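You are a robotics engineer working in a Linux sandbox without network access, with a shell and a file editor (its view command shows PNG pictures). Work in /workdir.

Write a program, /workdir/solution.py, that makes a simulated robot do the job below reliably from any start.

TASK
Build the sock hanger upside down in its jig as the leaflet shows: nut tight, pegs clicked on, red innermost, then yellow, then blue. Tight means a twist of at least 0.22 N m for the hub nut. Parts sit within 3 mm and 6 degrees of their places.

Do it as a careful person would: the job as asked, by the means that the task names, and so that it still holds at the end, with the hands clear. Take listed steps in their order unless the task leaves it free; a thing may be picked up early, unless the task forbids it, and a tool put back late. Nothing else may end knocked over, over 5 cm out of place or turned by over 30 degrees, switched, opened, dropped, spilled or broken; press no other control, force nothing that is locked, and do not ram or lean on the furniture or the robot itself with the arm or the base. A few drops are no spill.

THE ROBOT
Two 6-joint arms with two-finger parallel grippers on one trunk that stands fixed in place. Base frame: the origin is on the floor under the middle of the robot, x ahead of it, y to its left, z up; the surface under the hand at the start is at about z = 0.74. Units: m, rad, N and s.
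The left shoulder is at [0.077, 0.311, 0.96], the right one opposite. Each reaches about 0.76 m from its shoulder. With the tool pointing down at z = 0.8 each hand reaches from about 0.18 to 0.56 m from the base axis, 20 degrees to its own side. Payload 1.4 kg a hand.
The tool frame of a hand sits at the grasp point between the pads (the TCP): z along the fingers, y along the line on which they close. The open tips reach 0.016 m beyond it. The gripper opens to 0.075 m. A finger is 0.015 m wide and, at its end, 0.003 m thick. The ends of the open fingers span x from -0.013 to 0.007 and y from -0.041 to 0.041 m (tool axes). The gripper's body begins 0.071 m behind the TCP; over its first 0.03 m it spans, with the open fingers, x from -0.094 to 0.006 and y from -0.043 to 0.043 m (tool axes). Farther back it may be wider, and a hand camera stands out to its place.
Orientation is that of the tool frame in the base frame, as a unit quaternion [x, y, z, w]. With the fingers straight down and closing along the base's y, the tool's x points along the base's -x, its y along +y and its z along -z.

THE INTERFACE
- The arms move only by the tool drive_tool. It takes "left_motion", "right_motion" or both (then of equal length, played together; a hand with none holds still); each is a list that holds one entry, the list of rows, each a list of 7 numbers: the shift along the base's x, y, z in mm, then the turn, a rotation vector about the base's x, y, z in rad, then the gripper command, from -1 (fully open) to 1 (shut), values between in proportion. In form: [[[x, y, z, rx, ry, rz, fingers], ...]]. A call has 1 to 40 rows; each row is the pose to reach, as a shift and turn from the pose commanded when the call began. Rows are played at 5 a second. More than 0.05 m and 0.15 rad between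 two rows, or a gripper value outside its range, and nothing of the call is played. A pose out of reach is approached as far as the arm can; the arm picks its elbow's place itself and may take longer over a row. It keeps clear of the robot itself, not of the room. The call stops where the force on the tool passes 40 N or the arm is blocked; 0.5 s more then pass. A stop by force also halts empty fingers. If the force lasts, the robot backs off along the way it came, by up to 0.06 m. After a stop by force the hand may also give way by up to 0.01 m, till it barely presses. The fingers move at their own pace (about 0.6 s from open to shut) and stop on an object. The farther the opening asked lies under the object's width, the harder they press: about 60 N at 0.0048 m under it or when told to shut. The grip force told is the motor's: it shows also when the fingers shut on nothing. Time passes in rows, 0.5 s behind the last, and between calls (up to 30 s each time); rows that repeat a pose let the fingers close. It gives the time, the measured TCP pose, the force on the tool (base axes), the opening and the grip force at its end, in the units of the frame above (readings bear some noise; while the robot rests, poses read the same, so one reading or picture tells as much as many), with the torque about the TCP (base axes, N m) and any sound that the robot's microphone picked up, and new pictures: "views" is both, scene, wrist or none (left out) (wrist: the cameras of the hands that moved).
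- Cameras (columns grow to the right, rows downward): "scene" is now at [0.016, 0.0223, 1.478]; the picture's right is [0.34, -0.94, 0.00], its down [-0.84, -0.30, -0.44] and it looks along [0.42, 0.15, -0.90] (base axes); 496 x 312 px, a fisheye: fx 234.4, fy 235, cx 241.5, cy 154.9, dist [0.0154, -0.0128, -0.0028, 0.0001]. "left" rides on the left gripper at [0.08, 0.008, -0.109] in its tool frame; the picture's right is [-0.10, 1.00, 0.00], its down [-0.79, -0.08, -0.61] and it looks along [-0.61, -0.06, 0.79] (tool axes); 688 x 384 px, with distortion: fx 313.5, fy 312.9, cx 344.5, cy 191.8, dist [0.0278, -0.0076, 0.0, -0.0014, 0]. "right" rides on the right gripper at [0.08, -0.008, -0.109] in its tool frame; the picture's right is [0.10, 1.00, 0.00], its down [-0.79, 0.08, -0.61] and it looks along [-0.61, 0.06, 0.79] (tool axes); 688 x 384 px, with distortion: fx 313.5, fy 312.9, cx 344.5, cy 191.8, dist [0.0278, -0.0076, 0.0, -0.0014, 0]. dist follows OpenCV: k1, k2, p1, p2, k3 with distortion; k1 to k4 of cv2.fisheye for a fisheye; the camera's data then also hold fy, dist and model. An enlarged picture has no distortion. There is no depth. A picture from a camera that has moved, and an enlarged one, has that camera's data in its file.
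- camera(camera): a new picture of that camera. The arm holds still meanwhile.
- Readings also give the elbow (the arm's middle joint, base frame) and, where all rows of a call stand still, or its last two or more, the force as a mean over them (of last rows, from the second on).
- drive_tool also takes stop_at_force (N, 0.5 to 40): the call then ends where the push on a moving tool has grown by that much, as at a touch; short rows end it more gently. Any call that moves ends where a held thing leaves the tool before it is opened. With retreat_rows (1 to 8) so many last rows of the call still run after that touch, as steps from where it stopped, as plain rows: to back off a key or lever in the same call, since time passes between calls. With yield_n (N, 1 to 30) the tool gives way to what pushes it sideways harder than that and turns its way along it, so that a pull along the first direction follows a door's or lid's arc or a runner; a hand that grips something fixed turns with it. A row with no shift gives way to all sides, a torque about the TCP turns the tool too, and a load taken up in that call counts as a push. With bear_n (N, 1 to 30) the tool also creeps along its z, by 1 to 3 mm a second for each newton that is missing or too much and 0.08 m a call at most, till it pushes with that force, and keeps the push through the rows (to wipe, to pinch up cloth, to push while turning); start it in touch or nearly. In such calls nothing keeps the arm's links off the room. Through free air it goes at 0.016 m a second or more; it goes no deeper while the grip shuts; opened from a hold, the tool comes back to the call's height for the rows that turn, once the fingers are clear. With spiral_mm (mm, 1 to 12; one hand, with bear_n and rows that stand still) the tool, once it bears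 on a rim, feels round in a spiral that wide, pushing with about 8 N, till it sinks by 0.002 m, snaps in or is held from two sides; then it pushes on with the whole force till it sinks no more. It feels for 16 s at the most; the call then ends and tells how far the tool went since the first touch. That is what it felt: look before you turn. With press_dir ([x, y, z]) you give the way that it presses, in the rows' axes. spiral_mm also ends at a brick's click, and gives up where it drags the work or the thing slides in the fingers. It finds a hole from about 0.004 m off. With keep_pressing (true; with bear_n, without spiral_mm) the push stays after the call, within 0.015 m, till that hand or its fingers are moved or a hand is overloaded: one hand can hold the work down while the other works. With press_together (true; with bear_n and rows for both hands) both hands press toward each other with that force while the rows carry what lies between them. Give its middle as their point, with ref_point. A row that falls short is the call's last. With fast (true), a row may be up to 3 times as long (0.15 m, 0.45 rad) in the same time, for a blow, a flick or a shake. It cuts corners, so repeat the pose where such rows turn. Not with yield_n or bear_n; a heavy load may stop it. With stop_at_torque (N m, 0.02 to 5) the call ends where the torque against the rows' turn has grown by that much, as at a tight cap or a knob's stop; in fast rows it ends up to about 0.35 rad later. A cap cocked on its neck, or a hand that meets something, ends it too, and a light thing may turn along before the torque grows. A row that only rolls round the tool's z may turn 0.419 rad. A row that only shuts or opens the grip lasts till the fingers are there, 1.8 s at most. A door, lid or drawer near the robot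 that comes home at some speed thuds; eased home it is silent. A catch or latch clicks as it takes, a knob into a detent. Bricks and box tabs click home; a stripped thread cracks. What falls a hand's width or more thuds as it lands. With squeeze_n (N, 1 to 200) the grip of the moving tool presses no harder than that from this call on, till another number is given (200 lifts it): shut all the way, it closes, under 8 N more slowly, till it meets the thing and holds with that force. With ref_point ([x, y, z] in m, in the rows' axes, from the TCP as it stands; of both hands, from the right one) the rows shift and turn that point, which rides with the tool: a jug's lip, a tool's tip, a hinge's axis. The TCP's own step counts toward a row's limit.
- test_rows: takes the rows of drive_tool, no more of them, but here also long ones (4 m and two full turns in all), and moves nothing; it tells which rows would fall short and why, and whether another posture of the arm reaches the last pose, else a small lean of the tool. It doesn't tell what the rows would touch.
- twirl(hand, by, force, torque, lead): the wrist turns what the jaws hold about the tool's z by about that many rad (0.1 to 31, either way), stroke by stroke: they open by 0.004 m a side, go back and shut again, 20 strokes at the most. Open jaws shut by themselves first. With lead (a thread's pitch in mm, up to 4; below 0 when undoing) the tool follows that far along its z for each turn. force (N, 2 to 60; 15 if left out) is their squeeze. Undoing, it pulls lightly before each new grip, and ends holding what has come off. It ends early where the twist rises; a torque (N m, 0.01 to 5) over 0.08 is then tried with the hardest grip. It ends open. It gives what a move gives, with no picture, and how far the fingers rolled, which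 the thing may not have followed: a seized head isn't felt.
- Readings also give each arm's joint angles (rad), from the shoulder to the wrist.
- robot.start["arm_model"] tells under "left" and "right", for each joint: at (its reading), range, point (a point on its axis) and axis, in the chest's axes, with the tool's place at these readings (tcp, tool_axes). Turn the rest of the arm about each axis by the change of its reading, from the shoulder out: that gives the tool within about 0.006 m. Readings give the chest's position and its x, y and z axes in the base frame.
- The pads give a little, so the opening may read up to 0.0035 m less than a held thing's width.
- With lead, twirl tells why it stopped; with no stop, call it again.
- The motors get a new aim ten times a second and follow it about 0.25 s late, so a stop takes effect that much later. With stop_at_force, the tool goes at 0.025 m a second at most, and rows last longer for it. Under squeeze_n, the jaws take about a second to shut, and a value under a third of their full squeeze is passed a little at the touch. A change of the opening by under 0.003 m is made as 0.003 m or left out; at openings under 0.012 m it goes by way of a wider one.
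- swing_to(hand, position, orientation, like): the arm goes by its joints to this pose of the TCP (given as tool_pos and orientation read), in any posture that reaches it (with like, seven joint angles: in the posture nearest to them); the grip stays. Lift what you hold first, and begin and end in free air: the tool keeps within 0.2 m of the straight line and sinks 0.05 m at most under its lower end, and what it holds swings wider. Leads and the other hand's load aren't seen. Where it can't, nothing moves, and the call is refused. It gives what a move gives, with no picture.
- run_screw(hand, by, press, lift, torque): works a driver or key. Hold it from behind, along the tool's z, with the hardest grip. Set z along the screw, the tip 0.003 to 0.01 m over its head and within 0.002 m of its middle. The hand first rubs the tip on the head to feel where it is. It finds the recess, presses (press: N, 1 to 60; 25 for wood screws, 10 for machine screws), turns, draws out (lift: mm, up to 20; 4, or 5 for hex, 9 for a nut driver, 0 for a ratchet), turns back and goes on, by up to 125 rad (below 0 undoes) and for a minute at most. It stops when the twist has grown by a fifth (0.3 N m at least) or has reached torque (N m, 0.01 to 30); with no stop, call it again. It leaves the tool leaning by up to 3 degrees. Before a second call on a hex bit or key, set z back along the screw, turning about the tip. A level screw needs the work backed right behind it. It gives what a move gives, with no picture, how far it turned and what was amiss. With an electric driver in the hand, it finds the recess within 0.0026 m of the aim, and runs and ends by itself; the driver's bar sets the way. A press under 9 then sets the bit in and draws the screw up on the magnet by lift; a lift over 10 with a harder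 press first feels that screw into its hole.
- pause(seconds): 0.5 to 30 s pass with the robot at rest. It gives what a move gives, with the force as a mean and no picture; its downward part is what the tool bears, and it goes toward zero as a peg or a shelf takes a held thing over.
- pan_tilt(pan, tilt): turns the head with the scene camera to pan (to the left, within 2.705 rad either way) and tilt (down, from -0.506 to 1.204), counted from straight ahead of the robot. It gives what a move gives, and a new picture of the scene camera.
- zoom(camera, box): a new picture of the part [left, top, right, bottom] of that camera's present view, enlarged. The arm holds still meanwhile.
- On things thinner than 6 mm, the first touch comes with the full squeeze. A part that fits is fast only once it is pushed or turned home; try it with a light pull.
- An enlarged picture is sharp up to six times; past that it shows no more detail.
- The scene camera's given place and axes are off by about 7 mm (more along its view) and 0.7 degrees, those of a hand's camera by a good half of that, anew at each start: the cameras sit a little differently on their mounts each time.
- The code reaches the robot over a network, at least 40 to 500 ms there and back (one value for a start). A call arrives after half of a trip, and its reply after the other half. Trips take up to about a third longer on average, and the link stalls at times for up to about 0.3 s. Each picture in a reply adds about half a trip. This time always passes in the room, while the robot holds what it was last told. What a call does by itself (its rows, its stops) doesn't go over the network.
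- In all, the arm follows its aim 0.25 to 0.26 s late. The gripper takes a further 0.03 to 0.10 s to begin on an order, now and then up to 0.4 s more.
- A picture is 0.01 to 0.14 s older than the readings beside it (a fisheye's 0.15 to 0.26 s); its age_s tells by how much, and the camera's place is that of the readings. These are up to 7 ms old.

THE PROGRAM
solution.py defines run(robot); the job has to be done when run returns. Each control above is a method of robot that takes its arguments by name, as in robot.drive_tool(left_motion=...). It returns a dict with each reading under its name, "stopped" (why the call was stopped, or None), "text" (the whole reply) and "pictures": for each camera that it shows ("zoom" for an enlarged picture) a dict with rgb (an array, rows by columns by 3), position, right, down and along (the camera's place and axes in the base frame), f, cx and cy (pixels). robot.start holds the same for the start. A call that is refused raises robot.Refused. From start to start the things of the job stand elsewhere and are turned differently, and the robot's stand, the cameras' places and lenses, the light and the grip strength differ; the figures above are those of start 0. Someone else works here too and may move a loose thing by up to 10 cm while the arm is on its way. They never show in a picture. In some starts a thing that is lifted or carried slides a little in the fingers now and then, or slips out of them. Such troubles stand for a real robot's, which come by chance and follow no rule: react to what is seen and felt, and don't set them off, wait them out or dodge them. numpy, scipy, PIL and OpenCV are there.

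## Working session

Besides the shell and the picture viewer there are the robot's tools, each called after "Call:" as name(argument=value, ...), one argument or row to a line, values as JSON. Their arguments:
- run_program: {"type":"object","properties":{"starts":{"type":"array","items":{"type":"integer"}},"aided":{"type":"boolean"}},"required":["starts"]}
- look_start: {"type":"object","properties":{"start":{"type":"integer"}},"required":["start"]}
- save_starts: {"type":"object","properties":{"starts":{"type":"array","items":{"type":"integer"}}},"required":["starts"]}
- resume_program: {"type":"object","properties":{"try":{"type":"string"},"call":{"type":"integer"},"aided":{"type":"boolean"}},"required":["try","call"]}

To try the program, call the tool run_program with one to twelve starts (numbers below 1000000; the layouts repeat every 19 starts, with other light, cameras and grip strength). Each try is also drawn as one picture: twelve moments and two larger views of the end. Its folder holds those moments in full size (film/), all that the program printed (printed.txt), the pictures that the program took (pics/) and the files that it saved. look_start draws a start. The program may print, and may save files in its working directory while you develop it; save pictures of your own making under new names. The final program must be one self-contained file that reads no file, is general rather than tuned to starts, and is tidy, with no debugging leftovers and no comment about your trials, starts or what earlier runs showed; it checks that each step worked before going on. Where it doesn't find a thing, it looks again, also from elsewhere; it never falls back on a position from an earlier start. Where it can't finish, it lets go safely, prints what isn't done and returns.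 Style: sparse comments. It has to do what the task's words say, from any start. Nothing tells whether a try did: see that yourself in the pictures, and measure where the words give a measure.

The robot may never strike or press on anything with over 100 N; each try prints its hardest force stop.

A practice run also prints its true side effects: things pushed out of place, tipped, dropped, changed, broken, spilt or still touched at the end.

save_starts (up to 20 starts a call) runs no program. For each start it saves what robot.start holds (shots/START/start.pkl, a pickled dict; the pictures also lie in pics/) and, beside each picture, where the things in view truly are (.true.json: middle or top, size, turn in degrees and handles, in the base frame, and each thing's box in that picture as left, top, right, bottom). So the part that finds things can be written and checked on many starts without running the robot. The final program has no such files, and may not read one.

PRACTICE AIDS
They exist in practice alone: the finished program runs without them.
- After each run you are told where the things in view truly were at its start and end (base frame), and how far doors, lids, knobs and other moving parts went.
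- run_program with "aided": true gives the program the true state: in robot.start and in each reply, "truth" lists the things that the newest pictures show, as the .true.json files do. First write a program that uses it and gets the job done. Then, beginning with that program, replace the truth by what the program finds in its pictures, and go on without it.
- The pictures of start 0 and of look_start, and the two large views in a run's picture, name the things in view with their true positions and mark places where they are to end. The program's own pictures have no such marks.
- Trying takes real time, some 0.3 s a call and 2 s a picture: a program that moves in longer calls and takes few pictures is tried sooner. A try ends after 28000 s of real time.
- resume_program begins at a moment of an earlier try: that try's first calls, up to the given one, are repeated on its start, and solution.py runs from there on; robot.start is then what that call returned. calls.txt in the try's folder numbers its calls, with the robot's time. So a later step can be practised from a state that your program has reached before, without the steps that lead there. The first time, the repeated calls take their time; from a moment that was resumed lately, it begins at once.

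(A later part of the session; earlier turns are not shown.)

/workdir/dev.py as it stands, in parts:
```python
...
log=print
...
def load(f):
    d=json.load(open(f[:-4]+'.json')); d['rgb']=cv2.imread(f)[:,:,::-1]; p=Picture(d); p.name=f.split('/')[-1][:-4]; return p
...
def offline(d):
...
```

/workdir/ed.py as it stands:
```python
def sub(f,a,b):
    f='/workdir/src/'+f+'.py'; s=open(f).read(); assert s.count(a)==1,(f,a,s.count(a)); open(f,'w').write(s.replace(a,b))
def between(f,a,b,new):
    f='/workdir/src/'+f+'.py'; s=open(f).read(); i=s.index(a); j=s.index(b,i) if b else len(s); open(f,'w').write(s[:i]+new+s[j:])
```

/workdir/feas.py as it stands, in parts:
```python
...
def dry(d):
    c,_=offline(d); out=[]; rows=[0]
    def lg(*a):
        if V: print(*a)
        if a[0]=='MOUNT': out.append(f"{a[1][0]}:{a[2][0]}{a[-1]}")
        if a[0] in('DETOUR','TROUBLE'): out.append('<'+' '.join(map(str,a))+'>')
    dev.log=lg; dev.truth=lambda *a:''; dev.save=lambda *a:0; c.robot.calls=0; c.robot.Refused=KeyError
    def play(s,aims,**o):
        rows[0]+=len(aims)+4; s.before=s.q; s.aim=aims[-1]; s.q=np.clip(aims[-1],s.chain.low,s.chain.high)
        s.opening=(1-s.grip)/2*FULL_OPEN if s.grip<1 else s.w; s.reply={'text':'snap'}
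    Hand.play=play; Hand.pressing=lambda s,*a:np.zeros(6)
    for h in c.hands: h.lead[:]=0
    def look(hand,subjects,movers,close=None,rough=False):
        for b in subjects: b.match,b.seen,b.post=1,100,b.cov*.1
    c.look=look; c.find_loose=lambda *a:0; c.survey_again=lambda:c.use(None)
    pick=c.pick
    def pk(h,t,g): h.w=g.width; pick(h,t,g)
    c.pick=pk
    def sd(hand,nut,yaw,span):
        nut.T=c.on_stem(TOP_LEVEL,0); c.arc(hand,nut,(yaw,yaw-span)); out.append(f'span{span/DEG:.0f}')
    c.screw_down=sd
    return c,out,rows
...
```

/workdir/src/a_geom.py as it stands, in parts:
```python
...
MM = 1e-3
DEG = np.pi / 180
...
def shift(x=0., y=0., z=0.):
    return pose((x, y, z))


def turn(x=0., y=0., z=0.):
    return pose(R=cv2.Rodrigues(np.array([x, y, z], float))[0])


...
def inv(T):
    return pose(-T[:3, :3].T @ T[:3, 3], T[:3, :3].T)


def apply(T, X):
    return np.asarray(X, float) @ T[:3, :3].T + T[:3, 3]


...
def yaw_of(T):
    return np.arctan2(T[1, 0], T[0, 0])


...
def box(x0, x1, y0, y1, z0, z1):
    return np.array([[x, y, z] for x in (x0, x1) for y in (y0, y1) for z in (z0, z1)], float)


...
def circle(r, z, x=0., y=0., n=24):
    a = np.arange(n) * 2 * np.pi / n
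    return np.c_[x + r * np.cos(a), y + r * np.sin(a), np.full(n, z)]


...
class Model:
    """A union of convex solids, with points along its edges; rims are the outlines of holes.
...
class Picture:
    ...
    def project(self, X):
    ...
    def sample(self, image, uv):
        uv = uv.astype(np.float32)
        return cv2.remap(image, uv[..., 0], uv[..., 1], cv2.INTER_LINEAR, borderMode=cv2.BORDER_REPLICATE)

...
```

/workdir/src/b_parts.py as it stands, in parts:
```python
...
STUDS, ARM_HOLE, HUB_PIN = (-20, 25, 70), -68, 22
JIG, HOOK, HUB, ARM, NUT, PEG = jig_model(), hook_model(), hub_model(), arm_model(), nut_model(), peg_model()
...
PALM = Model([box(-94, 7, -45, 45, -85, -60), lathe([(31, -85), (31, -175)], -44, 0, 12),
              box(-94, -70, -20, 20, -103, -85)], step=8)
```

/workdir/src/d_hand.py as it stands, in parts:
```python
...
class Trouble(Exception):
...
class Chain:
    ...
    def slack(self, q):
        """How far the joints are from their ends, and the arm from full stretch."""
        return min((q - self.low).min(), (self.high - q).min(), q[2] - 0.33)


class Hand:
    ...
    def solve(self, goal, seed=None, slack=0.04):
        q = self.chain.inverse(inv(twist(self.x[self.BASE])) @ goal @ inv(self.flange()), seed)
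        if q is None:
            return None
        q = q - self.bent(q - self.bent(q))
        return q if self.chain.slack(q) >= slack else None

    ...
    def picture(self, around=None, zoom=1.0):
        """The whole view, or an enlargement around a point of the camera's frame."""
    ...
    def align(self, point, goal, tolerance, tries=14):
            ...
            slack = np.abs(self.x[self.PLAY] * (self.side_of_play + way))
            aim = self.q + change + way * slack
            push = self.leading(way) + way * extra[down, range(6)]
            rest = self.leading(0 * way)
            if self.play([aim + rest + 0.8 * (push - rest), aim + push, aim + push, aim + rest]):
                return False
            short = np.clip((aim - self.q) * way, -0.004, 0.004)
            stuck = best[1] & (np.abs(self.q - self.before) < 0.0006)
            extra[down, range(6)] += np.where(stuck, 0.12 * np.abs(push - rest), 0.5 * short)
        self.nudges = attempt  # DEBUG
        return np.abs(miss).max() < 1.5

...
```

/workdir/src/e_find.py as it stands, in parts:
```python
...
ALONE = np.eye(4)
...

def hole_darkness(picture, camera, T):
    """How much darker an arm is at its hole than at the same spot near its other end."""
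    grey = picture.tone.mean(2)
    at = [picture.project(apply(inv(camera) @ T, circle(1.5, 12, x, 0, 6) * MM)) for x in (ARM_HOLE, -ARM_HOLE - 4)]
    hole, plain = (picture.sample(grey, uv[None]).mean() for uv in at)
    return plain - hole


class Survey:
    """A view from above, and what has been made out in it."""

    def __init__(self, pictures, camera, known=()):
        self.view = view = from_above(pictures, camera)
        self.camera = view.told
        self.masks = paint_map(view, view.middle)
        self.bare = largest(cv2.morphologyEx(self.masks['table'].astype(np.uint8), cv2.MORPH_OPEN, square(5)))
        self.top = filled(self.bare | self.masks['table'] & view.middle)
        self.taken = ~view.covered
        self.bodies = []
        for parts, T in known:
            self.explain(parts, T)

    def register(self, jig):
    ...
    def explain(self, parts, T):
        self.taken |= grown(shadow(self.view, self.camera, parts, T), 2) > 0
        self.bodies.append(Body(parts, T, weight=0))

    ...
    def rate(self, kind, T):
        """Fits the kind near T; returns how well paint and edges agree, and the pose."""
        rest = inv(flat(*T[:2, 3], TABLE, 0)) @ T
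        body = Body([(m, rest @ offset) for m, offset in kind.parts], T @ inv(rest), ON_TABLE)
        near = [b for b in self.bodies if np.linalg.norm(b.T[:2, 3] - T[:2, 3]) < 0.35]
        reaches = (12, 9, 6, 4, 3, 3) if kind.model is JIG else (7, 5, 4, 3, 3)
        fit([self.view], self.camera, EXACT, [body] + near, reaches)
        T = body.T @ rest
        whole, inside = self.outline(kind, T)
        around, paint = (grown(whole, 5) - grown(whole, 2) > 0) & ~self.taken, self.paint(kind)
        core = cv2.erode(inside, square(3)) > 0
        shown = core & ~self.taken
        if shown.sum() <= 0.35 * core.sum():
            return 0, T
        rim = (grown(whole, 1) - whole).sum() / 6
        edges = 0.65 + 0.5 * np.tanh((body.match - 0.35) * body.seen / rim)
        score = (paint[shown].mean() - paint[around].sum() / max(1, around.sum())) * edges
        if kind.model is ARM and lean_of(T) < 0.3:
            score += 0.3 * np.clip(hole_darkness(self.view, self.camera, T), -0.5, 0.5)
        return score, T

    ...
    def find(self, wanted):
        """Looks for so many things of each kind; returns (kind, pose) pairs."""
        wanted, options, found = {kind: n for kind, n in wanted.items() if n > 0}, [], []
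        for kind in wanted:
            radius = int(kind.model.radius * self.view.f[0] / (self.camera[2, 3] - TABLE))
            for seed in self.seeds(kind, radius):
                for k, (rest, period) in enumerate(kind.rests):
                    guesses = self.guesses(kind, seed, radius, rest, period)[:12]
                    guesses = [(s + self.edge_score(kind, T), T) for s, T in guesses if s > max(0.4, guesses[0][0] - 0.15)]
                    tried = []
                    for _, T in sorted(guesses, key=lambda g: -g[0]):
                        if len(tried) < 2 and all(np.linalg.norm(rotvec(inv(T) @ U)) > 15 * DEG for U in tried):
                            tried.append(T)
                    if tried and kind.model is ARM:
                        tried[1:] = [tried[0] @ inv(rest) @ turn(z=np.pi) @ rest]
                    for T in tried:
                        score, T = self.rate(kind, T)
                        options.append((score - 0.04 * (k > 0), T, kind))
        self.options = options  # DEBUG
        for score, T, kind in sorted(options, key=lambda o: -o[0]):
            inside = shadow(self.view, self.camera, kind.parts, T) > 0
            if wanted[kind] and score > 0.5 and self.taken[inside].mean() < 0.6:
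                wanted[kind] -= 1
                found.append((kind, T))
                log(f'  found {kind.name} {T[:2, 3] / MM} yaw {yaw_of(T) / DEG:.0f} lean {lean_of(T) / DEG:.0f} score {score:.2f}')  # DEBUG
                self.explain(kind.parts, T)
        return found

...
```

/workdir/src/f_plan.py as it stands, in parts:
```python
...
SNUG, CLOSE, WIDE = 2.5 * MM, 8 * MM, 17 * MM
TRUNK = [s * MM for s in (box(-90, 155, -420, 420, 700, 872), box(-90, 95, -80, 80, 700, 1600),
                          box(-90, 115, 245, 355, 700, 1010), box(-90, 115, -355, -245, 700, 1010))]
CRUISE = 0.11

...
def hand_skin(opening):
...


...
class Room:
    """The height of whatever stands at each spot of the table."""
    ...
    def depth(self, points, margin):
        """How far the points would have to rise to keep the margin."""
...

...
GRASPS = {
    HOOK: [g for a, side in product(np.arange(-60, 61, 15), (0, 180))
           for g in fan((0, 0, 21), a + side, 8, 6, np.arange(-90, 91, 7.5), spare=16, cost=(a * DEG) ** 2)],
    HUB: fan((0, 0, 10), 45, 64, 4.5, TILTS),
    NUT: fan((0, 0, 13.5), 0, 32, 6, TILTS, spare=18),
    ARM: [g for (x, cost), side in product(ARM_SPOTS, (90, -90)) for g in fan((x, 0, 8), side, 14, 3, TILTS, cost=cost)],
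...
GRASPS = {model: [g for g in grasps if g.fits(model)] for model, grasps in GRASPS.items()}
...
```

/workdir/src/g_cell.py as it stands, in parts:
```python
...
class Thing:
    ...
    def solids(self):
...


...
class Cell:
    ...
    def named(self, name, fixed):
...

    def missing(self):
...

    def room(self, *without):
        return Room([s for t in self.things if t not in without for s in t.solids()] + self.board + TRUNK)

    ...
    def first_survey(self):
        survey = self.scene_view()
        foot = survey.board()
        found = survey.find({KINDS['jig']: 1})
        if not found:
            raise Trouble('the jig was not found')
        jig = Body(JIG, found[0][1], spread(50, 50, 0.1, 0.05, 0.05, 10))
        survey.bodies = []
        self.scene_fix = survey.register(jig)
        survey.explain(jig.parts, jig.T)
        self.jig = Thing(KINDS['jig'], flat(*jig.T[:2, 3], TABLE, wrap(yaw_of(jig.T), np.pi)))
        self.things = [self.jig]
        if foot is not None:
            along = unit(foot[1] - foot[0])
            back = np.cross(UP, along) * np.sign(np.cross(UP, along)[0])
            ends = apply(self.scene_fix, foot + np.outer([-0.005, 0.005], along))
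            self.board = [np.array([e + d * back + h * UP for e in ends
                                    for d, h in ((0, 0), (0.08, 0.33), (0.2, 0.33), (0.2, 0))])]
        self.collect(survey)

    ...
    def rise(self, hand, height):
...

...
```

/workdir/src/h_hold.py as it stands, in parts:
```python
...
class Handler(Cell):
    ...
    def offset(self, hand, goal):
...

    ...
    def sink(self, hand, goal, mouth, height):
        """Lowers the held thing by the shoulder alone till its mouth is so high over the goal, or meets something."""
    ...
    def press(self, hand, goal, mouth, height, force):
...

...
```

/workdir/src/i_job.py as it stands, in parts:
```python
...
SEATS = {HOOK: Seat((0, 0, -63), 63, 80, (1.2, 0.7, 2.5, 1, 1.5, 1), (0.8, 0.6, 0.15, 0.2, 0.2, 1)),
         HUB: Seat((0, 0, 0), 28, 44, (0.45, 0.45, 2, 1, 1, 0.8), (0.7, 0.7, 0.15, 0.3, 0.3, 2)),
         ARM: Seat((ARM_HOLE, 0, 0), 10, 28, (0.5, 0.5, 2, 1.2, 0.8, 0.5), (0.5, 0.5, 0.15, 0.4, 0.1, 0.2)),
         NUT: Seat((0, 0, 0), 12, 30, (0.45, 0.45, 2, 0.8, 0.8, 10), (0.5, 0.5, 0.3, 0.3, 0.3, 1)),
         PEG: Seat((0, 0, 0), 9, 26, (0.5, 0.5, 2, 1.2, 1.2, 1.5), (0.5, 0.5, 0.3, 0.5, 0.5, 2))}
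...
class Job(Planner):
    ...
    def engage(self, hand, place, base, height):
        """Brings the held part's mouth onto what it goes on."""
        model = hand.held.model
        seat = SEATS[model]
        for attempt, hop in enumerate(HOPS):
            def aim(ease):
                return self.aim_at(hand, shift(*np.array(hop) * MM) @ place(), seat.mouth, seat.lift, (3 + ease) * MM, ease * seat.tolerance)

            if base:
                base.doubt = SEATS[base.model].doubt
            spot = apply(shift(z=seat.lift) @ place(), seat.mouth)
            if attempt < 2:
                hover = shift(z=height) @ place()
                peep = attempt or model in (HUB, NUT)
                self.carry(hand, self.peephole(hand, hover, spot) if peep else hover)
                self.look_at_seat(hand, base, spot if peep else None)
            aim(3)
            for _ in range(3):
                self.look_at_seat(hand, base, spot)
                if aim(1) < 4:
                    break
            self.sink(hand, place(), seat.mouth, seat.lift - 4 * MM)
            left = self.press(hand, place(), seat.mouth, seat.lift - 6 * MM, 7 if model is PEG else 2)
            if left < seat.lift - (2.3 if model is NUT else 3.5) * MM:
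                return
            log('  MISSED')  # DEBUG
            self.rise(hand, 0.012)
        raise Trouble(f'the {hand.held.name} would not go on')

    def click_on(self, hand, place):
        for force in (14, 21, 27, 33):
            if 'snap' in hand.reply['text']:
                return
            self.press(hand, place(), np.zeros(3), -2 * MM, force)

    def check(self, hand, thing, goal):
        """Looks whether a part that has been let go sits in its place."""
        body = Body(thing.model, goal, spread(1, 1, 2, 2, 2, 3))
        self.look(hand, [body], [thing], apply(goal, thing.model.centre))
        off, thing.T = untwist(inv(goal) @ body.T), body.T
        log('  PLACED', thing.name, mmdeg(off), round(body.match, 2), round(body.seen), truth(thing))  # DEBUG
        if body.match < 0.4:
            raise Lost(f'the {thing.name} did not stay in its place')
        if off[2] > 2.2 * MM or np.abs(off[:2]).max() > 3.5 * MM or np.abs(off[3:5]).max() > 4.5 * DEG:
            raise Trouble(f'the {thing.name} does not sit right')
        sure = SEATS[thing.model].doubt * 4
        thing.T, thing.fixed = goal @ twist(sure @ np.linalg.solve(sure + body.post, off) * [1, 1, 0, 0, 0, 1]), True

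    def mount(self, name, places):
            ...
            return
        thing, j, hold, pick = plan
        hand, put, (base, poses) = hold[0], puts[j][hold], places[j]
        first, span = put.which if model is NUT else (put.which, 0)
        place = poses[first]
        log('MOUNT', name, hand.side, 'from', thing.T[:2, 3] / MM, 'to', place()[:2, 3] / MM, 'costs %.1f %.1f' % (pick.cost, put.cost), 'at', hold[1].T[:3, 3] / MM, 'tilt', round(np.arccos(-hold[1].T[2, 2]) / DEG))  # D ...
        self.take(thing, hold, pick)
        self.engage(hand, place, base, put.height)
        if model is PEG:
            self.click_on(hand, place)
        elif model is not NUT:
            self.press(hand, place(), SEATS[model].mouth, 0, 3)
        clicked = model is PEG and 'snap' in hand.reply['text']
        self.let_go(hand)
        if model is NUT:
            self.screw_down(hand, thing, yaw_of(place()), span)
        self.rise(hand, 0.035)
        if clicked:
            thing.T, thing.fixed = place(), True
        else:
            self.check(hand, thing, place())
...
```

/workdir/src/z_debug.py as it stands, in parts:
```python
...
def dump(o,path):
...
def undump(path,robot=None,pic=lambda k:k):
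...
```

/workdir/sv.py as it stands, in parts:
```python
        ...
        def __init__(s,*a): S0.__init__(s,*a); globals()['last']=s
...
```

View /workdir/v/a.jpg

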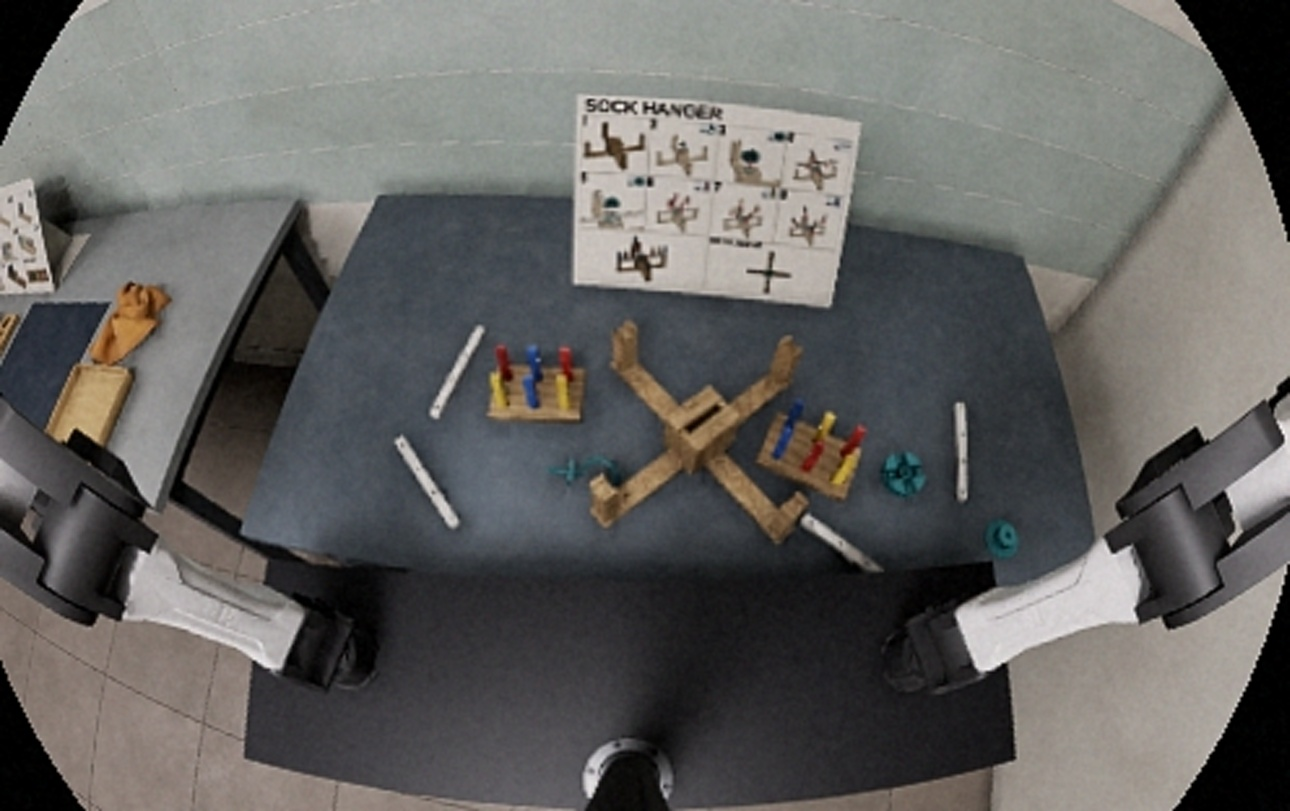

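```bash
cd /workdir && cat see.py | head -40; sed -n '/def offline/,$p' dev.py; cat > /tmp/a.py <<'E'
import sys; sys.path.insert(0,'/workdir')
from see import *
job=undump('/workdir/runs/027_start13/state_181.pkl')
t=job.named('arm',False)[0]; print(t.T[:3,3],yaw_of(t.T)/DEG, job.jig.T[:3,3],yaw_of(job.jig.T)/DEG)
room=job.room(t); r2=Room([s for u in job.things if u is not t for s in u.solids()]); r3=Room(TRUNK)
h=job.hands[1]; print(h.chain.low,h.chain.high); print(h.chain.points)
for g in GRASPS[ARM]:
    tool=t.T@g.T; e=apply(tool,hand_skin(g.opening)); q=h.solve(tool,slack=-1)
    if q is not None and h.chain.slack(q)>-0.05: print(g.T[:3,3]*1e3, np.round(tool[:3,2],2),'things %.0f trunk %.0f'%(r2.depth(e,SNUG)*1e3,r3.depth(e,SNUG)*1e3),np.round(q,2),round(h.chain.slack(q),2))
E
python3 /tmp/a.py
```

```text
"""see.py RUN COLS SCALE n n n ... -> v/a.jpg (overlays of logged looks); n suffix r = raw"""
from dev import *
_log=log
exec(open('/workdir/src/z_debug.py').read()); log=_log
def rundir(r): return sorted(glob.glob(f'/workdir/runs/{r}*'))[0] if not r.startswith('/') else r
def looked(r,n):
    d=rundir(r); files=sorted(glob.glob(d+'/pics/*.png'),key=lambda f:int(f.split('/')[-1].split('_')[0])); files=files[-int(open(d+'/npics').read()):]
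    return undump(f'{d}/d/{n:03d}.pkl',None,lambda k:load(files[k]))
if __name__=='__main__':
    ims=[]
    for a in sys.argv[4:]:
        p,c,b=looked(sys.argv[1],int(a.rstrip('r'))); im=p.rgb[:,:,::-1].copy() if a[-1]=='r' else overlay(p,c,b)
        s=float(sys.argv[3]); im=cv2.resize(im,None,fx=s,fy=s,interpolation=cv2.INTER_AREA); cv2.putText(im,a,(3,14),0,.45,(0,255,255),1); ims.append(im)
    tile(ims,'/workdir/v/a.jpg',int(sys.argv[2]))
def offline(d):
    n=int(d.split('start')[1])%19
    class R: start=pickle.load(open(f'/workdir/shots/{n}/start.pkl','rb'))
    c=Job(R); pics=[load(f) for f in sorted(glob.glob(d+'/pics/*zoom.png'))]; pics=[p for p in pics if p.h==496][:4]
    if os.path.exists(d+'/survey.pkl'):
        sv=pickle.load(open(d+'/survey.pkl','rb')); c.things=[Thing(KINDS[k],T) for k,T in sv['things']]; c.jig=c.things[0]; c.board=sv['board']
    for h in c.hands: h.q=PARKED.copy(); h.aim=h.q.copy()
    return c,pics
[ 0.24 -0.26  0.74] 50.017884928194306 [ 0.38 -0.09  0.74] -51.13962859657835
[-2.58 -1.54  0.03 -1.54  0.03 -2.06] [3.02 2.06 3.05 1.54 3.11 2.06]
[[ 0.06 -0.3   0.92]
 [ 0.08 -0.29  0.96]
 [ 0.11 -0.27  1.22]
 [ 0.34 -0.16  1.23]
 [ 0.37 -0.14  1.16]
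 [ 0.34 -0.16  1.13]]
[-48.31   0.    15.91] [ 0.51  0.61 -0.61] things 4 trunk 136 [-0.86  0.24  3.    0.07  0.7  -1.79] 0.06
[-47.19   0.    17.19] [ 0.45  0.54 -0.71] things -1 trunk 117 [-0.66  0.03  3.06 -0.02  0.82 -1.48] -0.01
[-45.91   0.    18.31] [ 0.39  0.47 -0.79] things -1 trunk 98 [-0.46 -0.11  3.07 -0.03  0.97 -1.23] -0.02
[-44.5    0.    19.26] [ 0.32  0.38 -0.87] things -2 trunk 80 [-0.26 -0.17  3.05 -0.01  1.13 -1.04] 0.0
[-42.97   0.    20.01] [ 0.25  0.29 -0.92] things -2 trunk 63 [-0.09 -0.15  3.    0.03  1.28 -0.89] 0.06
[-41.36   0.    20.56] [ 0.17  0.2  -0.97] things -3 trunk 46 [ 0.05 -0.09  2.92  0.09  1.4  -0.77] 0.13
[-39.7    0.    20.89] [ 0.08  0.1  -0.99] things -3 trunk 31 [ 0.17  0.01  2.84  0.16  1.51 -0.67] 0.22
[-38.   0.  21.] [ 0. -0. -1.] things 24 trunk 18 [ 0.25  0.12  2.74  0.24  1.59 -0.58] 0.31
[-36.3    0.    20.89] [-0.08 -0.1  -0.99] things 38 trunk 6 [ 0.32  0.24  2.64  0.34  1.66 -0.51] 0.41
[-34.64   0.    20.56] [-0.17 -0.2  -0.97] things 50 trunk -3 [ 0.38  0.37  2.53  0.44  1.72 -0.45] 0.52
[-33.03   0.    20.01] [-0.25 -0.29 -0.92] things 63 trunk -3 [ 0.42  0.49  2.42  0.55  1.76 -0.39] 0.63
[-31.5    0.    19.26] [-0.32 -0.38 -0.87] things 77 trunk -2 [ 0.45  0.62  2.31  0.66  1.8  -0.34] 0.74
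[-38.   0.  21.] [ 0. -0. -1.] things -4 trunk 72 [-0.21 -0.1   2.97  0.24  1.6   2.1 ] -0.04
[-39.7   -0.    20.89] [ 0.08  0.1  -0.99] things -4 trunk 186 [-0.4  -0.09  3.02  0.14  1.47  1.91] 0.03
[-41.36  -0.    20.56] [ 0.17  0.2  -0.97] things -3 trunk 217 [-0.6   0.    3.05  0.03  1.34  1.7 ] 0.0
[-42.97  -0.    20.01] [ 0.25  0.29 -0.92] things -3 trunk 231 [-0.8   0.16  3.04 -0.05  1.21  1.5 ] 0.01
[-44.5   -0.    19.26] [ 0.32  0.38 -0.87] things -2 trunk 247 [-0.98  0.35  3.   -0.08  1.1   1.29] 0.06
[-45.91  -0.    18.31] [ 0.39  0.47 -0.79] things -2 trunk 262 [-1.12  0.53  2.93 -0.05  1.01  1.1 ] 0.13
[-47.19  -0.    17.19] [ 0.45  0.54 -0.71] things 11 trunk 278 [-1.23  0.71  2.83  0.03  0.95  0.92] 0.22
[-48.31  -0.    15.91] [ 0.51  0.61 -0.61] things 25 trunk 293 [-1.3   0.87  2.73  0.15  0.89  0.76] 0.33
[-49.26  -0.    14.5 ] [ 0.56  0.66 -0.5 ] things 38 trunk 308 [-1.36  1.03  2.61  0.28  0.85  0.62] 0.45
[-21.26   0.    14.5 ] [ 0.56  0.66 -0.5 ] things 22 trunk 154 [-0.76  0.4   3.03 -0.22  0.56 -1.65] 0.02
[-20.31   0.    15.91] [ 0.51  0.61 -0.61] things 4 trunk 136 [-0.58  0.2   3.1  -0.34  0.69 -1.35] -0.05
[-17.91   0.    18.31] [ 0.39  0.47 -0.79] things -1 trunk 98 [-0.22 -0.08  3.08 -0.23  1.03 -0.95] -0.03
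[-16.5    0.    19.26] [ 0.32  0.38 -0.87] things -2 trunk 80 [-0.06 -0.11  3.03 -0.14  1.18 -0.83] 0.03
[-14.97   0.    20.01] [ 0.25  0.29 -0.92] things -2 trunk 63 [ 0.07 -0.08  2.95 -0.04  1.32 -0.72] 0.11
[-13.36   0.    20.56] [ 0.17  0.2  -0.97] things 10 trunk 46 [ 0.18 -0.01  2.86  0.05  1.43 -0.64] 0.2
[-11.7    0.    20.89] [ 0.08  0.1  -0.99] things 23 trunk 31 [ 0.27  0.09  2.75  0.16  1.52 -0.56] 0.3
[-10.   0.  21.] [ 0. -0. -1.] things 34 trunk -4 [ 0.33  0.19  2.65  0.26  1.59 -0.5 ] 0.41
[-8.3   0.   20.89] [-0.08 -0.1  -0.99] things 45 trunk -4 [ 0.39  0.31  2.54  0.38  1.65 -0.44] 0.52
[-6.64  0.   20.56] [-0.17 -0.2  -0.97] things 57 trunk -3 [ 0.43  0.43  2.42  0.49  1.7  -0.39] 0.63
[-5.03  0.   20.01] [-0.25 -0.29 -0.92] things 65 trunk -3 [ 0.47  0.55  2.31  0.61  1.74 -0.34] 0.75
[-3.5   0.   19.26] [-0.32 -0.38 -0.87] things 75 trunk -2 [ 0.49  0.67  2.19  0.74  1.78 -0.3 ] 0.8
[-2.09  0.   18.31] [-0.39 -0.47 -0.79] things 83 trunk -2 [ 0.51  0.8   2.07  0.86  1.81 -0.26] 0.67
[-0.81  0.   17.19] [-0.45 -0.54 -0.71] things 91 trunk 11 [ 0.53  0.93  1.95  0.99  1.83 -0.21] 0.55
[ 0.31  0.   15.91] [-0.51 -0.61 -0.61] things 103 trunk 25 [ 0.54  1.05  1.83  1.12  1.85 -0.17] 0.42
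[-13.36  -0.    20.56] [ 0.17  0.2  -0.97] things -3 trunk 87 [-0.35  0.01  3.05 -0.04  1.35  1.97] 0.01
[-14.97  -0.    20.01] [ 0.25  0.29 -0.92] things -3 trunk 100 [-0.53  0.15  3.07 -0.18  1.21  1.79] -0.02
[-16.5   -0.    19.26] [ 0.32  0.38 -0.87] things -2 trunk 114 [-0.71  0.34  3.06 -0.28  1.08  1.59] -0.0
[-17.91  -0.    18.31] [ 0.39  0.47 -0.79] things -2 trunk 242 [-0.87  0.53  3.01 -0.3   0.96  1.4 ] 0.05
[-19.19  -0.    17.19] [ 0.45  0.54 -0.71] things 11 trunk 260 [-1.    0.71  2.93 -0.24  0.86  1.2 ] 0.13
[-20.31  -0.    15.91] [ 0.51  0.61 -0.61] things 25 trunk 278 [-1.09  0.87  2.82 -0.12  0.78  1.01] 0.23
[-21.26  -0.    14.5 ] [ 0.56  0.66 -0.5 ] things 38 trunk 170 [-1.16  1.03  2.71  0.03  0.72  0.83] 0.35
[12.09  0.   18.31] [ 0.39  0.47 -0.79] things -1 trunk 98 [-0.02 -0.01  3.06 -0.39  1.1  -0.74] -0.0
[13.5   0.   19.26] [ 0.32  0.38 -0.87] things 6 trunk 80 [ 0.1  -0.03  2.97 -0.23  1.24 -0.66] 0.08
[15.03  0.   20.01] [ 0.25  0.29 -0.92] things 27 trunk 63 [ 0.2   0.01  2.87 -0.09  1.35 -0.59] 0.18
[16.64  0.   20.56] [ 0.17  0.2  -0.97] things 45 trunk 15 [ 0.29  0.08  2.77  0.04  1.45 -0.53] 0.29
[18.3   0.   20.89] [ 0.08  0.1  -0.99] things 58 trunk -3 [ 0.35  0.17  2.66  0.17  1.53 -0.48] 0.4
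[20.  0. 21.] [ 0. -0. -1.] things 64 trunk -4 [ 0.4   0.27  2.54  0.3   1.59 -0.43] 0.51
[21.7   0.   20.89] [-0.08 -0.1  -0.99] things 68 trunk -4 [ 0.45  0.38  2.42  0.43  1.64 -0.39] 0.63
[23.36  0.   20.56] [-0.17 -0.2  -0.97] things 72 trunk -3 [ 0.48  0.49  2.3   0.56  1.69 -0.34] 0.75
[24.97  0.   20.01] [-0.25 -0.29 -0.92] things 81 trunk -3 [ 0.51  0.61  2.18  0.69  1.73 -0.3 ] 0.85
[26.5   0.   19.26] [-0.32 -0.38 -0.87] things 82 trunk -2 [ 0.53  0.73  2.05  0.82  1.76 -0.27] 0.72
[27.91  0.   18.31] [-0.39 -0.47 -0.79] things 86 trunk -2 [ 0.55  0.86  1.93  0.95  1.79 -0.23] 0.58
[29.19  0.   17.19] [-0.45 -0.54 -0.71] things 91 trunk 11 [ 0.56  0.98  1.8   1.09  1.81 -0.19] 0.45
[30.31  0.   15.91] [-0.51 -0.61 -0.61] things 100 trunk 25 [ 0.57  1.11  1.67  1.22  1.83 -0.15] 0.31
[31.26  0.   14.5 ] [-0.56 -0.66 -0.5 ] things 124 trunk 38 [ 0.58  1.24  1.54  1.36  1.85 -0.12] 0.18
[15.03 -0.   20.01] [ 0.25  0.29 -0.92] things -3 trunk 93 [-0.27  0.16  3.07 -0.29  1.24  2.07] -0.01
[13.5  -0.   19.26] [ 0.32  0.38 -0.87] things -2 trunk 114 [-0.42  0.35  3.09 -0.49  1.1   1.92] -0.04
[12.09 -0.   18.31] [ 0.39  0.47 -0.79] things -2 trunk 128 [-0.58  0.57  3.07 -0.63  0.95  1.76] -0.02
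[10.81 -0.   17.19] [ 0.45  0.54 -0.71] things 11 trunk 162 [-0.71  0.76  3.02 -0.66  0.81  1.59] 0.03
[35.81  0.   17.19] [ 0.45  0.54 -0.71] things 87 trunk 94 [ 0.01  0.17  3.09 -0.73  1.03 -0.66] -0.04
[37.09  0.   18.31] [ 0.39  0.47 -0.79] things 87 trunk 73 [ 0.12  0.06  3.01 -0.47  1.16 -0.6 ] 0.05
[38.5   0.   19.26] [ 0.32  0.38 -0.87] things 88 trunk 52 [ 0.21  0.04  2.91 -0.27  1.28 -0.56] 0.15
[40.03  0.   20.01] [ 0.25  0.29 -0.92] things 89 trunk -2 [ 0.29  0.08  2.8  -0.11  1.38 -0.51] 0.25
[41.64  0.   20.56] [ 0.17  0.2  -0.97] things 89 trunk -3 [ 0.35  0.14  2.69  0.04  1.46 -0.47] 0.37
[43.3   0.   20.89] [ 0.08  0.1  -0.99] things 88 trunk -3 [ 0.41  0.23  2.57  0.19  1.53 -0.43] 0.49
[45.  0. 21.] [ 0. -0. -1.] things 88 trunk -4 [ 0.45  0.33  2.45  0.33  1.59 -0.39] 0.61
[46.7   0.   20.89] [-0.08 -0.1  -0.99] things 89 trunk -4 [ 0.48  0.44  2.32  0.47  1.64 -0.35] 0.73
[48.36  0.   20.56] [-0.17 -0.2  -0.97] things 89 trunk -3 [ 0.51  0.55  2.19  0.61  1.68 -0.31] 0.86
[49.97  0.   20.01] [-0.25 -0.29 -0.92] things 90 trunk -3 [ 0.54  0.67  2.06  0.75  1.72 -0.28] 0.79
[51.5   0.   19.26] [-0.32 -0.38 -0.87] things 93 trunk -2 [ 0.56  0.79  1.93  0.89  1.75 -0.24] 0.65
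[52.91  0.   18.31] [-0.39 -0.47 -0.79] things 92 trunk -2 [ 0.57  0.91  1.8   1.03  1.77 -0.21] 0.51
[54.19  0.   17.19] [-0.45 -0.54 -0.71] things 93 trunk 11 [ 0.58  1.04  1.66  1.17  1.8  -0.17] 0.37
[55.31  0.   15.91] [-0.51 -0.61 -0.61] things 95 trunk 25 [ 0.59  1.17  1.53  1.31  1.81 -0.14] 0.22
[56.26  0.   14.5 ] [-0.56 -0.66 -0.5 ] things 114 trunk 38 [ 0.6   1.3   1.39  1.46  1.83 -0.11] 0.08
```

```bash
cd /workdir && python3 - <<'E'
import json,glob
for f in glob.glob('shots/13/pics/*.true.json'):
    d=json.load(open(f)); L=d['things'] if isinstance(d,dict) else d
    print(f)
    for t in L:
        if 'arm' in t['name'] or 'rack' in t['name']: print(t)
E
grep -E "found|confirm" runs/027_start13/log.txt | head -24; python3 -c "
import cv2
a=cv2.imread('/workdir/runs/027_start13/survey_187.jpg'); print(a.shape); cv2.imwrite('/workdir/v/a.jpg',cv2.resize(a[380:640,760:1100],None,fx=2.6,fy=2.6,interpolation=cv2.INTER_CUBIC))"
```

```text
shots/13/pics/000_scene.true.json
{'name': 'hanger arm', 'centre': [0.493, 0.255, 0.75], 'size': [0.16, 0.014, 0.021], 'yaw': -19.0, 'tilt': 0, 'foot_top_z': [0.74, 0.761], 'box': [151, 95, 169, 132]}
{'name': 'hanger arm', 'centre': [0.214, -0.291, 0.75], 'size': [0.16, 0.014, 0.021], 'yaw': -130.0, 'tilt': 0, 'foot_top_z': [0.74, 0.761], 'box': [297, 154, 331, 174]}
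{'name': 'hanger arm', 'centre': [0.316, 0.278, 0.75], 'size': [0.16, 0.014, 0.021], 'yaw': -141.0, 'tilt': 0, 'foot_top_z': [0.74, 0.761], 'box': [140, 141, 168, 174]}
{'name': 'hanger arm', 'centre': [0.358, -0.494, 0.75], 'size': [0.16, 0.014, 0.021], 'yaw': -14.0, 'tilt': 0, 'foot_top_z': [0.74, 0.761], 'box': [354, 108, 361, 147]}
shots/13/pics/000_right.true.json
{'name': 'hanger arm', 'centre': [0.493, 0.255, 0.75], 'size': [0.16, 0.014, 0.021], 'yaw': -19.0, 'tilt': 0, 'foot_top_z': [0.74, 0.761], 'box': [540, 192, 638, 269]}
{'name': 'hanger arm', 'centre': [0.214, -0.291, 0.75], 'size': [0.16, 0.014, 0.021], 'yaw': -130.0, 'tilt': 0, 'foot_top_z': [0.74, 0.761], 'box': [241, -2, 278, 27]}
{'name': 'hanger arm', 'centre': [0.316, 0.278, 0.75], 'size': [0.16, 0.014, 0.021], 'yaw': -141.0, 'tilt': 0, 'foot_top_z': [0.74, 0.761], 'box': [673, 68, 696, 180]}
{'name': 'hanger arm', 'centre': [0.358, -0.494, 0.75], 'size': [0.16, 0.014, 0.021], 'yaw': -14.0, 'tilt': 0, 'foot_top_z': [0.74, 0.761], 'box': [-6, -5, 41, 144]}
shots/13/pics/000_left.true.json
{'name': 'hanger arm', 'centre': [0.493, 0.255, 0.75], 'size': [0.16, 0.014, 0.021], 'yaw': -19.0, 'tilt': 0, 'foot_top_z': [0.74, 0.761], 'box': [236, 188, 241, 197]}
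{'name': 'hanger arm', 'centre': [0.214, -0.291, 0.75], 'size': [0.16, 0.014, 0.021], 'yaw': -130.0, 'tilt': 0, 'foot_top_z': [0.74, 0.761]}
{'name': 'hanger arm', 'centre': [0.316, 0.278, 0.75], 'size': [0.16, 0.014, 0.021], 'yaw': -141.0, 'tilt': 0, 'foot_top_z': [0.74, 0.761], 'box': [142, 63, 273, 164]}
{'name': 'hanger arm', 'centre': [0.358, -0.494, 0.75], 'size': [0.16, 0.014, 0.021], 'yaw': -14.0, 'tilt': 0, 'foot_top_z': [0.74, 0.761]}
[17/4]   found jig [382.29 -95.2 ] yaw 129 lean 0 score 0.90
[17/4]   found rack [ 359.66 -249.1 ] yaw 153 lean 0 score 1.10
[17/4]   found rack [459.9  130.84] yaw 177 lean 0 score 1.06
[17/4]   found arm [323.01 278.13] yaw -141 lean 0 score 1.20
[17/4]   found arm [ 364.21 -494.22] yaw -14 lean 0 score 1.18
[17/4]   found hub [ 328.67 -387.23] yaw 7 lean 0 score 1.13
[17/4]   found arm [500.46 254.75] yaw -19 lean 0 score 1.09
[17/4]   found nut [ 223.53 -535.59] yaw 0 lean 0 score 1.07
[17/4]   found arm [ 242.96 -262.19] yaw 50 lean 0 score 1.06
[17/4]   found hook [335.55  75.26] yaw -5 lean 80 score 0.86
[187/59]   confirm rack 1.10 [-0.11  0.07 -0.   -0.01 -0.02  0.06]
[187/59]   confirm rack 1.06 [-0.37 -0.33  0.   -0.05 -0.02  0.05]
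[187/59]   confirm nut 1.07 [ 0.2   0.1  -0.    0.01  0.    0.13]
[187/59]   confirm arm 1.06 [ 0.88 -0.3  -0.   -0.   -0.    0.05]
[192/59]   confirm rack 1.10 [-0.1   0.08 -0.   -0.01 -0.01  0.06]
[192/59]   confirm rack 1.06 [-0.42 -0.36  0.   -0.04 -0.01  0.08]
[192/59]   confirm nut 1.07 [ 0.14  0.02 -0.    0.01  0.    0.2 ]
[192/59]   confirm arm 1.06 [ 0.4  -0.29 -0.   -0.   -0.    0.04]
[197/59]   confirm rack 1.10 [-0.1   0.07 -0.   -0.01 -0.01  0.08]
[197/59]   confirm rack 1.06 [-0.35 -0.32  0.   -0.05 -0.01  0.04]
[197/59]   confirm nut 1.07 [ 0.19  0.07 -0.    0.01  0.    0.09]
[197/59]   confirm arm 1.06 [ 0.67 -0.31 -0.   -0.   -0.    0.02]
[202/59]   confirm rack 1.10 [-0.12  0.08 -0.   -0.01 -0.02  0.07]
[202/59]   confirm rack 1.06 [-0.33 -0.33  0.   -0.05 -0.02  0.05]
(640, 1360, 3)
```

View /workdir/v/a.jpg

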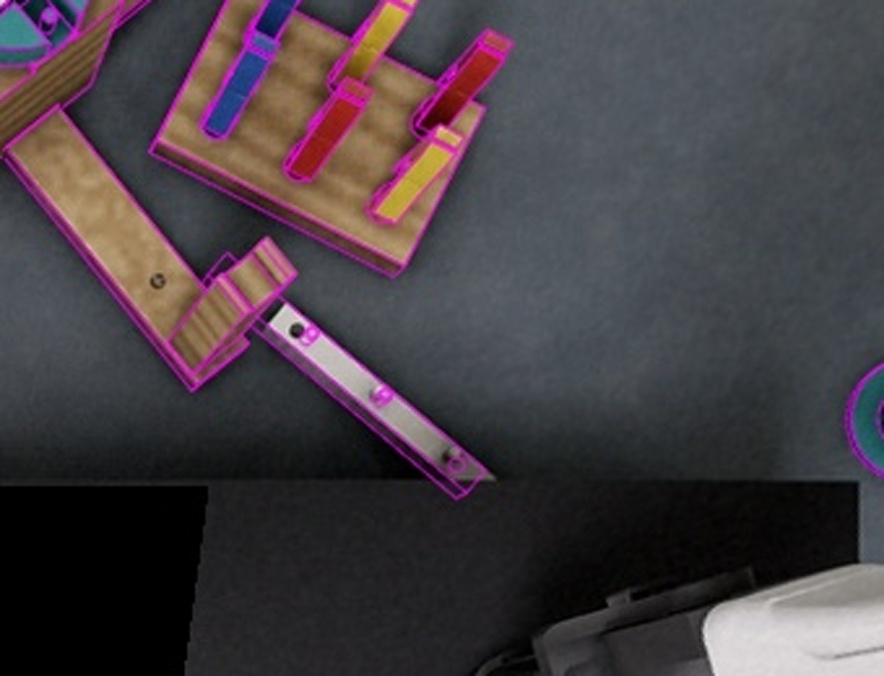

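```bash
cd /workdir && python3 - <<'E'
from ed import *
sub('b_parts','''              box(-94, -70, -20, 20, -103, -85)], step=8)
''','''              box(-94, -70, -20, 20, -103, -85)], step=8)
TRUNK = Model([box(-90, 155, -420, 420, 700, 872), box(-90, 95, -80, 80, 700, 1600),
               box(-90, 115, 245, 355, 700, 1010), box(-90, 115, -355, -245, 700, 1010)], step=100)
LEDGE = Model([box(-90, 160, -420, 420, 860, 872)], step=100)
''')
between('f_plan','TRUNK = [s','CRUISE =','')
sub('g_cell','self.board + TRUNK)','self.board + TRUNK.solids)')
sub('e_find','''        for parts, T in known:
            self.explain(parts, T)
''','''        self.explain([(LEDGE, ALONE)], ALONE)
''')
sub('e_find','def __init__(self, pictures, camera, known=()):','def __init__(self, pictures, camera):')
sub('e_find','''        near = [b for b in self.bodies if np.linalg.norm(b.T[:2, 3] - T[:2, 3]) < 0.35]
''','')
sub('e_find','[body] + near, reaches','[body] + self.bodies, reaches')
sub('g_cell','survey.bodies = []\n','survey.bodies.pop()\n')
between('i_job','            self.sink(hand, place(), seat.mouth','    def check(','''            self.sink(hand, place(), seat.mouth, seat.lift - 4 * MM)
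            if self.click_on(hand, place()) if model is PEG else self.slide_on(hand, place()):
                return
            log('  MISSED')  # DEBUG
            self.rise(hand, max(0.012, seat.lift + 6 * MM - self.height(hand, place(), seat.mouth)))
        raise Trouble(f'the {hand.held.name} would not go on')

    def slide_on(self, hand, goal):
        model = hand.held.model
        seat = SEATS[model]
        sunk = seat.lift - self.press(hand, goal, seat.mouth, seat.lift - 6 * MM, 2)
        if model is NUT:
            return sunk > 2.3 * MM
        return sunk > 3.5 * MM and self.press(hand, goal, seat.mouth, 0, 3) < 4.5 * MM

    def click_on(self, hand, goal):
        for force, height in ((7, 3), (14, -2), (21, -2), (27, -2), (33, -2)):
            left = self.press(hand, goal, np.zeros(3), height * MM, force)
            aside = np.linalg.norm(self.offset(hand, goal)[:2])
            if 'snap' in hand.reply['text']:
                return True
            if aside > 4 * MM or left > (7.2 if aside < 1.7 * MM else 5.5) * MM:
                return False
        return left < 0

''')
sub('i_job','"""Brings the held part\'s mouth onto what it goes on."""','"""Brings the held part\'s mouth onto what it goes on, and presses it home."""')
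sub('i_job','''        if model is PEG:
            self.click_on(hand, place)
        elif model is not NUT:
            self.press(hand, place(), SEATS[model].mouth, 0, 3)
''','')
sub('i_job','off[2] > 2.2 * MM or','off[2] > (4 if thing.model is HOOK else 2.2) * MM or')
sub('d_hand','''            extra[down, range(6)] += np.where(stuck, 0.12 * np.abs(push - rest), 0.5 * short)
''','''            extra[down, range(6)] += np.where(stuck, 0.12 * np.abs(push - rest), 0.5 * short)
            extra = np.minimum(extra, 0.012)
''')
E
cat > /tmp/b.py <<'E'
import sys; sys.path.insert(0,'/workdir')
from dev import *
import dev
def survey_offline(d):
    c,pics=offline(d)
    c.scene_view=lambda: Survey(pics,c.scene_fix@pics[0].told)
    c.first_survey()
    pickle.dump(dict(things=[(t.name,t.T) for t in c.things],board=c.board),open(d+'/survey.pkl','wb'))
    print(d,{k.name:n for k,n in c.missing().items() if n})
for d in sys.argv[1:]: survey_offline(d)
E
cp /tmp/b.py sv.py; python3 sv.py runs/027_start13 runs/027_start14 runs/027_start16; python3 feas.py runs/027_start13
```

```text
  found jig [382.2884 -95.1956] yaw 129 lean 0 score 0.90
  found rack [ 359.6601 -249.0978] yaw 153 lean 0 score 1.10
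  found rack [459.9014 130.8434] yaw 177 lean 0 score 1.06
  found arm [323.0138 278.1279] yaw -141 lean 0 score 1.20
  found arm [ 364.2081 -494.2151] yaw -14 lean 0 score 1.18
  found hub [ 328.6668 -387.2281] yaw 7 lean 0 score 1.13
  found arm [500.4595 254.7461] yaw -19 lean 0 score 1.09
  found nut [ 223.5256 -535.5886] yaw 0 lean 0 score 1.07
  found arm [ 243.1815 -261.9282] yaw 50 lean 0 score 1.07
  found hook [335.5487  75.2622] yaw -5 lean 80 score 0.86
runs/027_start13 {}
  found jig [432.0818  -2.8518] yaw 138 lean 0 score 1.01
  found rack [455.9334 208.4266] yaw 27 lean 0 score 1.10
  found rack [ 494.2769 -210.8902] yaw 20 lean 0 score 1.07
  found arm [ 545.1084 -450.1235] yaw -173 lean 0 score 1.18
  found hub [ 320.4287 -205.7816] yaw 75 lean 0 score 1.13
  found arm [325.2162 541.6174] yaw 13 lean 0 score 1.08
  found arm [342.8151 324.632 ] yaw -12 lean 0 score 1.08
  found nut [ 390.3957 -418.2125] yaw 0 lean 0 score 1.07
  found arm [265.7521 -12.8695] yaw 105 lean 0 score 1.04
  found hook [333.2782 176.3172] yaw 13 lean 80 score 0.85
runs/027_start14 {}
  found jig [380.9437 -92.4928] yaw 131 lean 0 score 1.05
  found rack [ 363.3423 -292.2956] yaw 14 lean 0 score 1.06
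  found rack [401.7204 150.1015] yaw 3 lean 0 score 1.06
  found arm [ 384.5996 -510.1977] yaw -140 lean 0 score 1.22
  found arm [413.3454 295.1884] yaw 138 lean 0 score 1.19
  found arm [ 238.7898 -492.971 ] yaw -119 lean 0 score 1.19
  found arm [517.5141 130.2647] yaw -69 lean 0 score 1.17
  found hub [253.4626 -95.1216] yaw 6 lean 0 score 1.11
  found nut [ 231.6524 -341.4138] yaw 0 lean 0 score 1.07
  found hook [270.7222 149.9908] yaw -41 lean 80 score 0.88
runs/027_start16 {}
{'hook': 418, 'hub': 17, 'nut': 16, 'arm': 125, 'peg': 34}Traceback (most recent call last):
  File "/workdir/feas.py", line 34, in <module>
    for n in PARTS: c.mount_all(n)
                    ~~~~~~~~~~~^^^
  File "/workdir/src/i_job.py", line 364, in mount_all
    self.mount(name, places)
    ~~~~~~~~~~^^^^^^^^^^^^^^
  File "/workdir/src/i_job.py", line 257, in mount
    self.take(thing, hold, pick)
    ~~~~~~~~~^^^^^^^^^^^^^^^^^^^
  File "/workdir/src/i_job.py", line 67, in take
    self.use(hold[0])
    ~~~~~~~~^^^^^^^^^
  File "/workdir/src/g_cell.py", line 122, in use
    hand.rest_here()
    ~~~~~~~~~~~~~~^^
  File "/workdir/src/d_hand.py", line 210, in rest_here
    self.take(self.robot.swing_to(hand=self.side, position=T[:3, 3].tolist(), like=np.insert(self.aim, 2, 0).tolist(),
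              ^^^^^^^^^^^^^^^^^^^
AttributeError: type object 'R' has no attribute 'swing_to'
```

```bash
cd /workdir && python3 - <<'E'
from ed import *
between('e_find','def hole_darkness','class Survey','''def hole_darkness(picture, camera, T):
    """How much darker an arm is at its hole than on either side of it."""
    at = [picture.project(apply(inv(camera) @ T, circle(1.2, 12, ARM_HOLE + x, 0, 6) * MM)) for x in (0, -7, 7)]
    hole, *sides = (picture.sample(picture.tone, uv[None]).mean() for uv in at)
    return min(sides) - hole


''')
sub('e_find','''                        tried[1:] = [tried[0] @ inv(rest) @ turn(z=np.pi) @ rest]
''','''                        tried[1:] = [tried[0] @ inv(rest) @ turn(z=np.pi) @ rest]
                        slid = [T @ shift(x=x * MM) for T in tried for x in range(-70, 71, 2)]
                        tried += [max(slid, key=partial(hole_darkness, self.view, self.camera))] * (k == 0)
''')
sub('e_find','np.clip(hole_darkness(self.view, self.camera, T), -0.5, 0.5)','np.clip(hole_darkness(self.view, self.camera, T), 0, 0.7)')
E
sed -i 's/    Hand.play=play;/    Hand.rest_here=lambda s:0; Hand.play=play;/' feas.py
python3 sv.py runs/027_start13 runs/027_start14 runs/027_start16 | grep -E "arm|runs"; python3 feas.py runs/027_start13
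```

```text
  found arm [323.0138 278.1279] yaw -141 lean 0 score 1.26
  found arm [ 364.2149 -494.2175] yaw -14 lean 0 score 1.24
  found arm [ 219.3928 -290.3475] yaw -130 lean 0 score 1.17
  found arm [500.4595 254.7461] yaw -19 lean 0 score 1.15
runs/027_start13 {}
  found arm [ 545.1084 -450.1235] yaw -173 lean 0 score 1.24
  found arm [325.2037 541.6142] yaw 13 lean 0 score 1.14
  found arm [342.8151 324.632 ] yaw -12 lean 0 score 1.14
  found arm [265.7521 -12.8695] yaw 105 lean 0 score 1.10
runs/027_start14 {}
  found arm [ 384.5996 -510.1977] yaw -140 lean 0 score 1.28
  found arm [413.3454 295.1884] yaw 138 lean 0 score 1.25
  found arm [ 238.7898 -492.971 ] yaw -119 lean 0 score 1.25
  found arm [517.5124 130.2695] yaw -69 lean 0 score 1.23
runs/027_start16 {}
{'hook': 418, 'hub': 17, 'nut': 16, 'arm': 125, 'peg': 34}
start13 h:l38 h:r8 a:r8 a:l30 a:l15 <TROUBLE Lost the arm lies where it cannot be taken> <TROUBLE Lost the arm lies where it cannot be taken> <TROUBLE Lost the arm lies where it cannot be taken> <TROUBLE Lost the arm lies where it cannot be taken> <TROUBLE Lost the arm lies where it cannot be taken> <TROUBLE Lost the arm lies where it cannot be taken> <TROUBLE Lost the arm lies where it cannot be taken> <TROUBLE Lost the arm lies where it cannot be taken> <TROUBLE Lost the arm lies where it cannot be taken> <TROUBLE Lost the arm lies where it cannot be taken> <TROUBLE Lost the arm lies where it cannot be taken> FAILED the arm lies where it cannot be taken sim 190 cpu 21
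```

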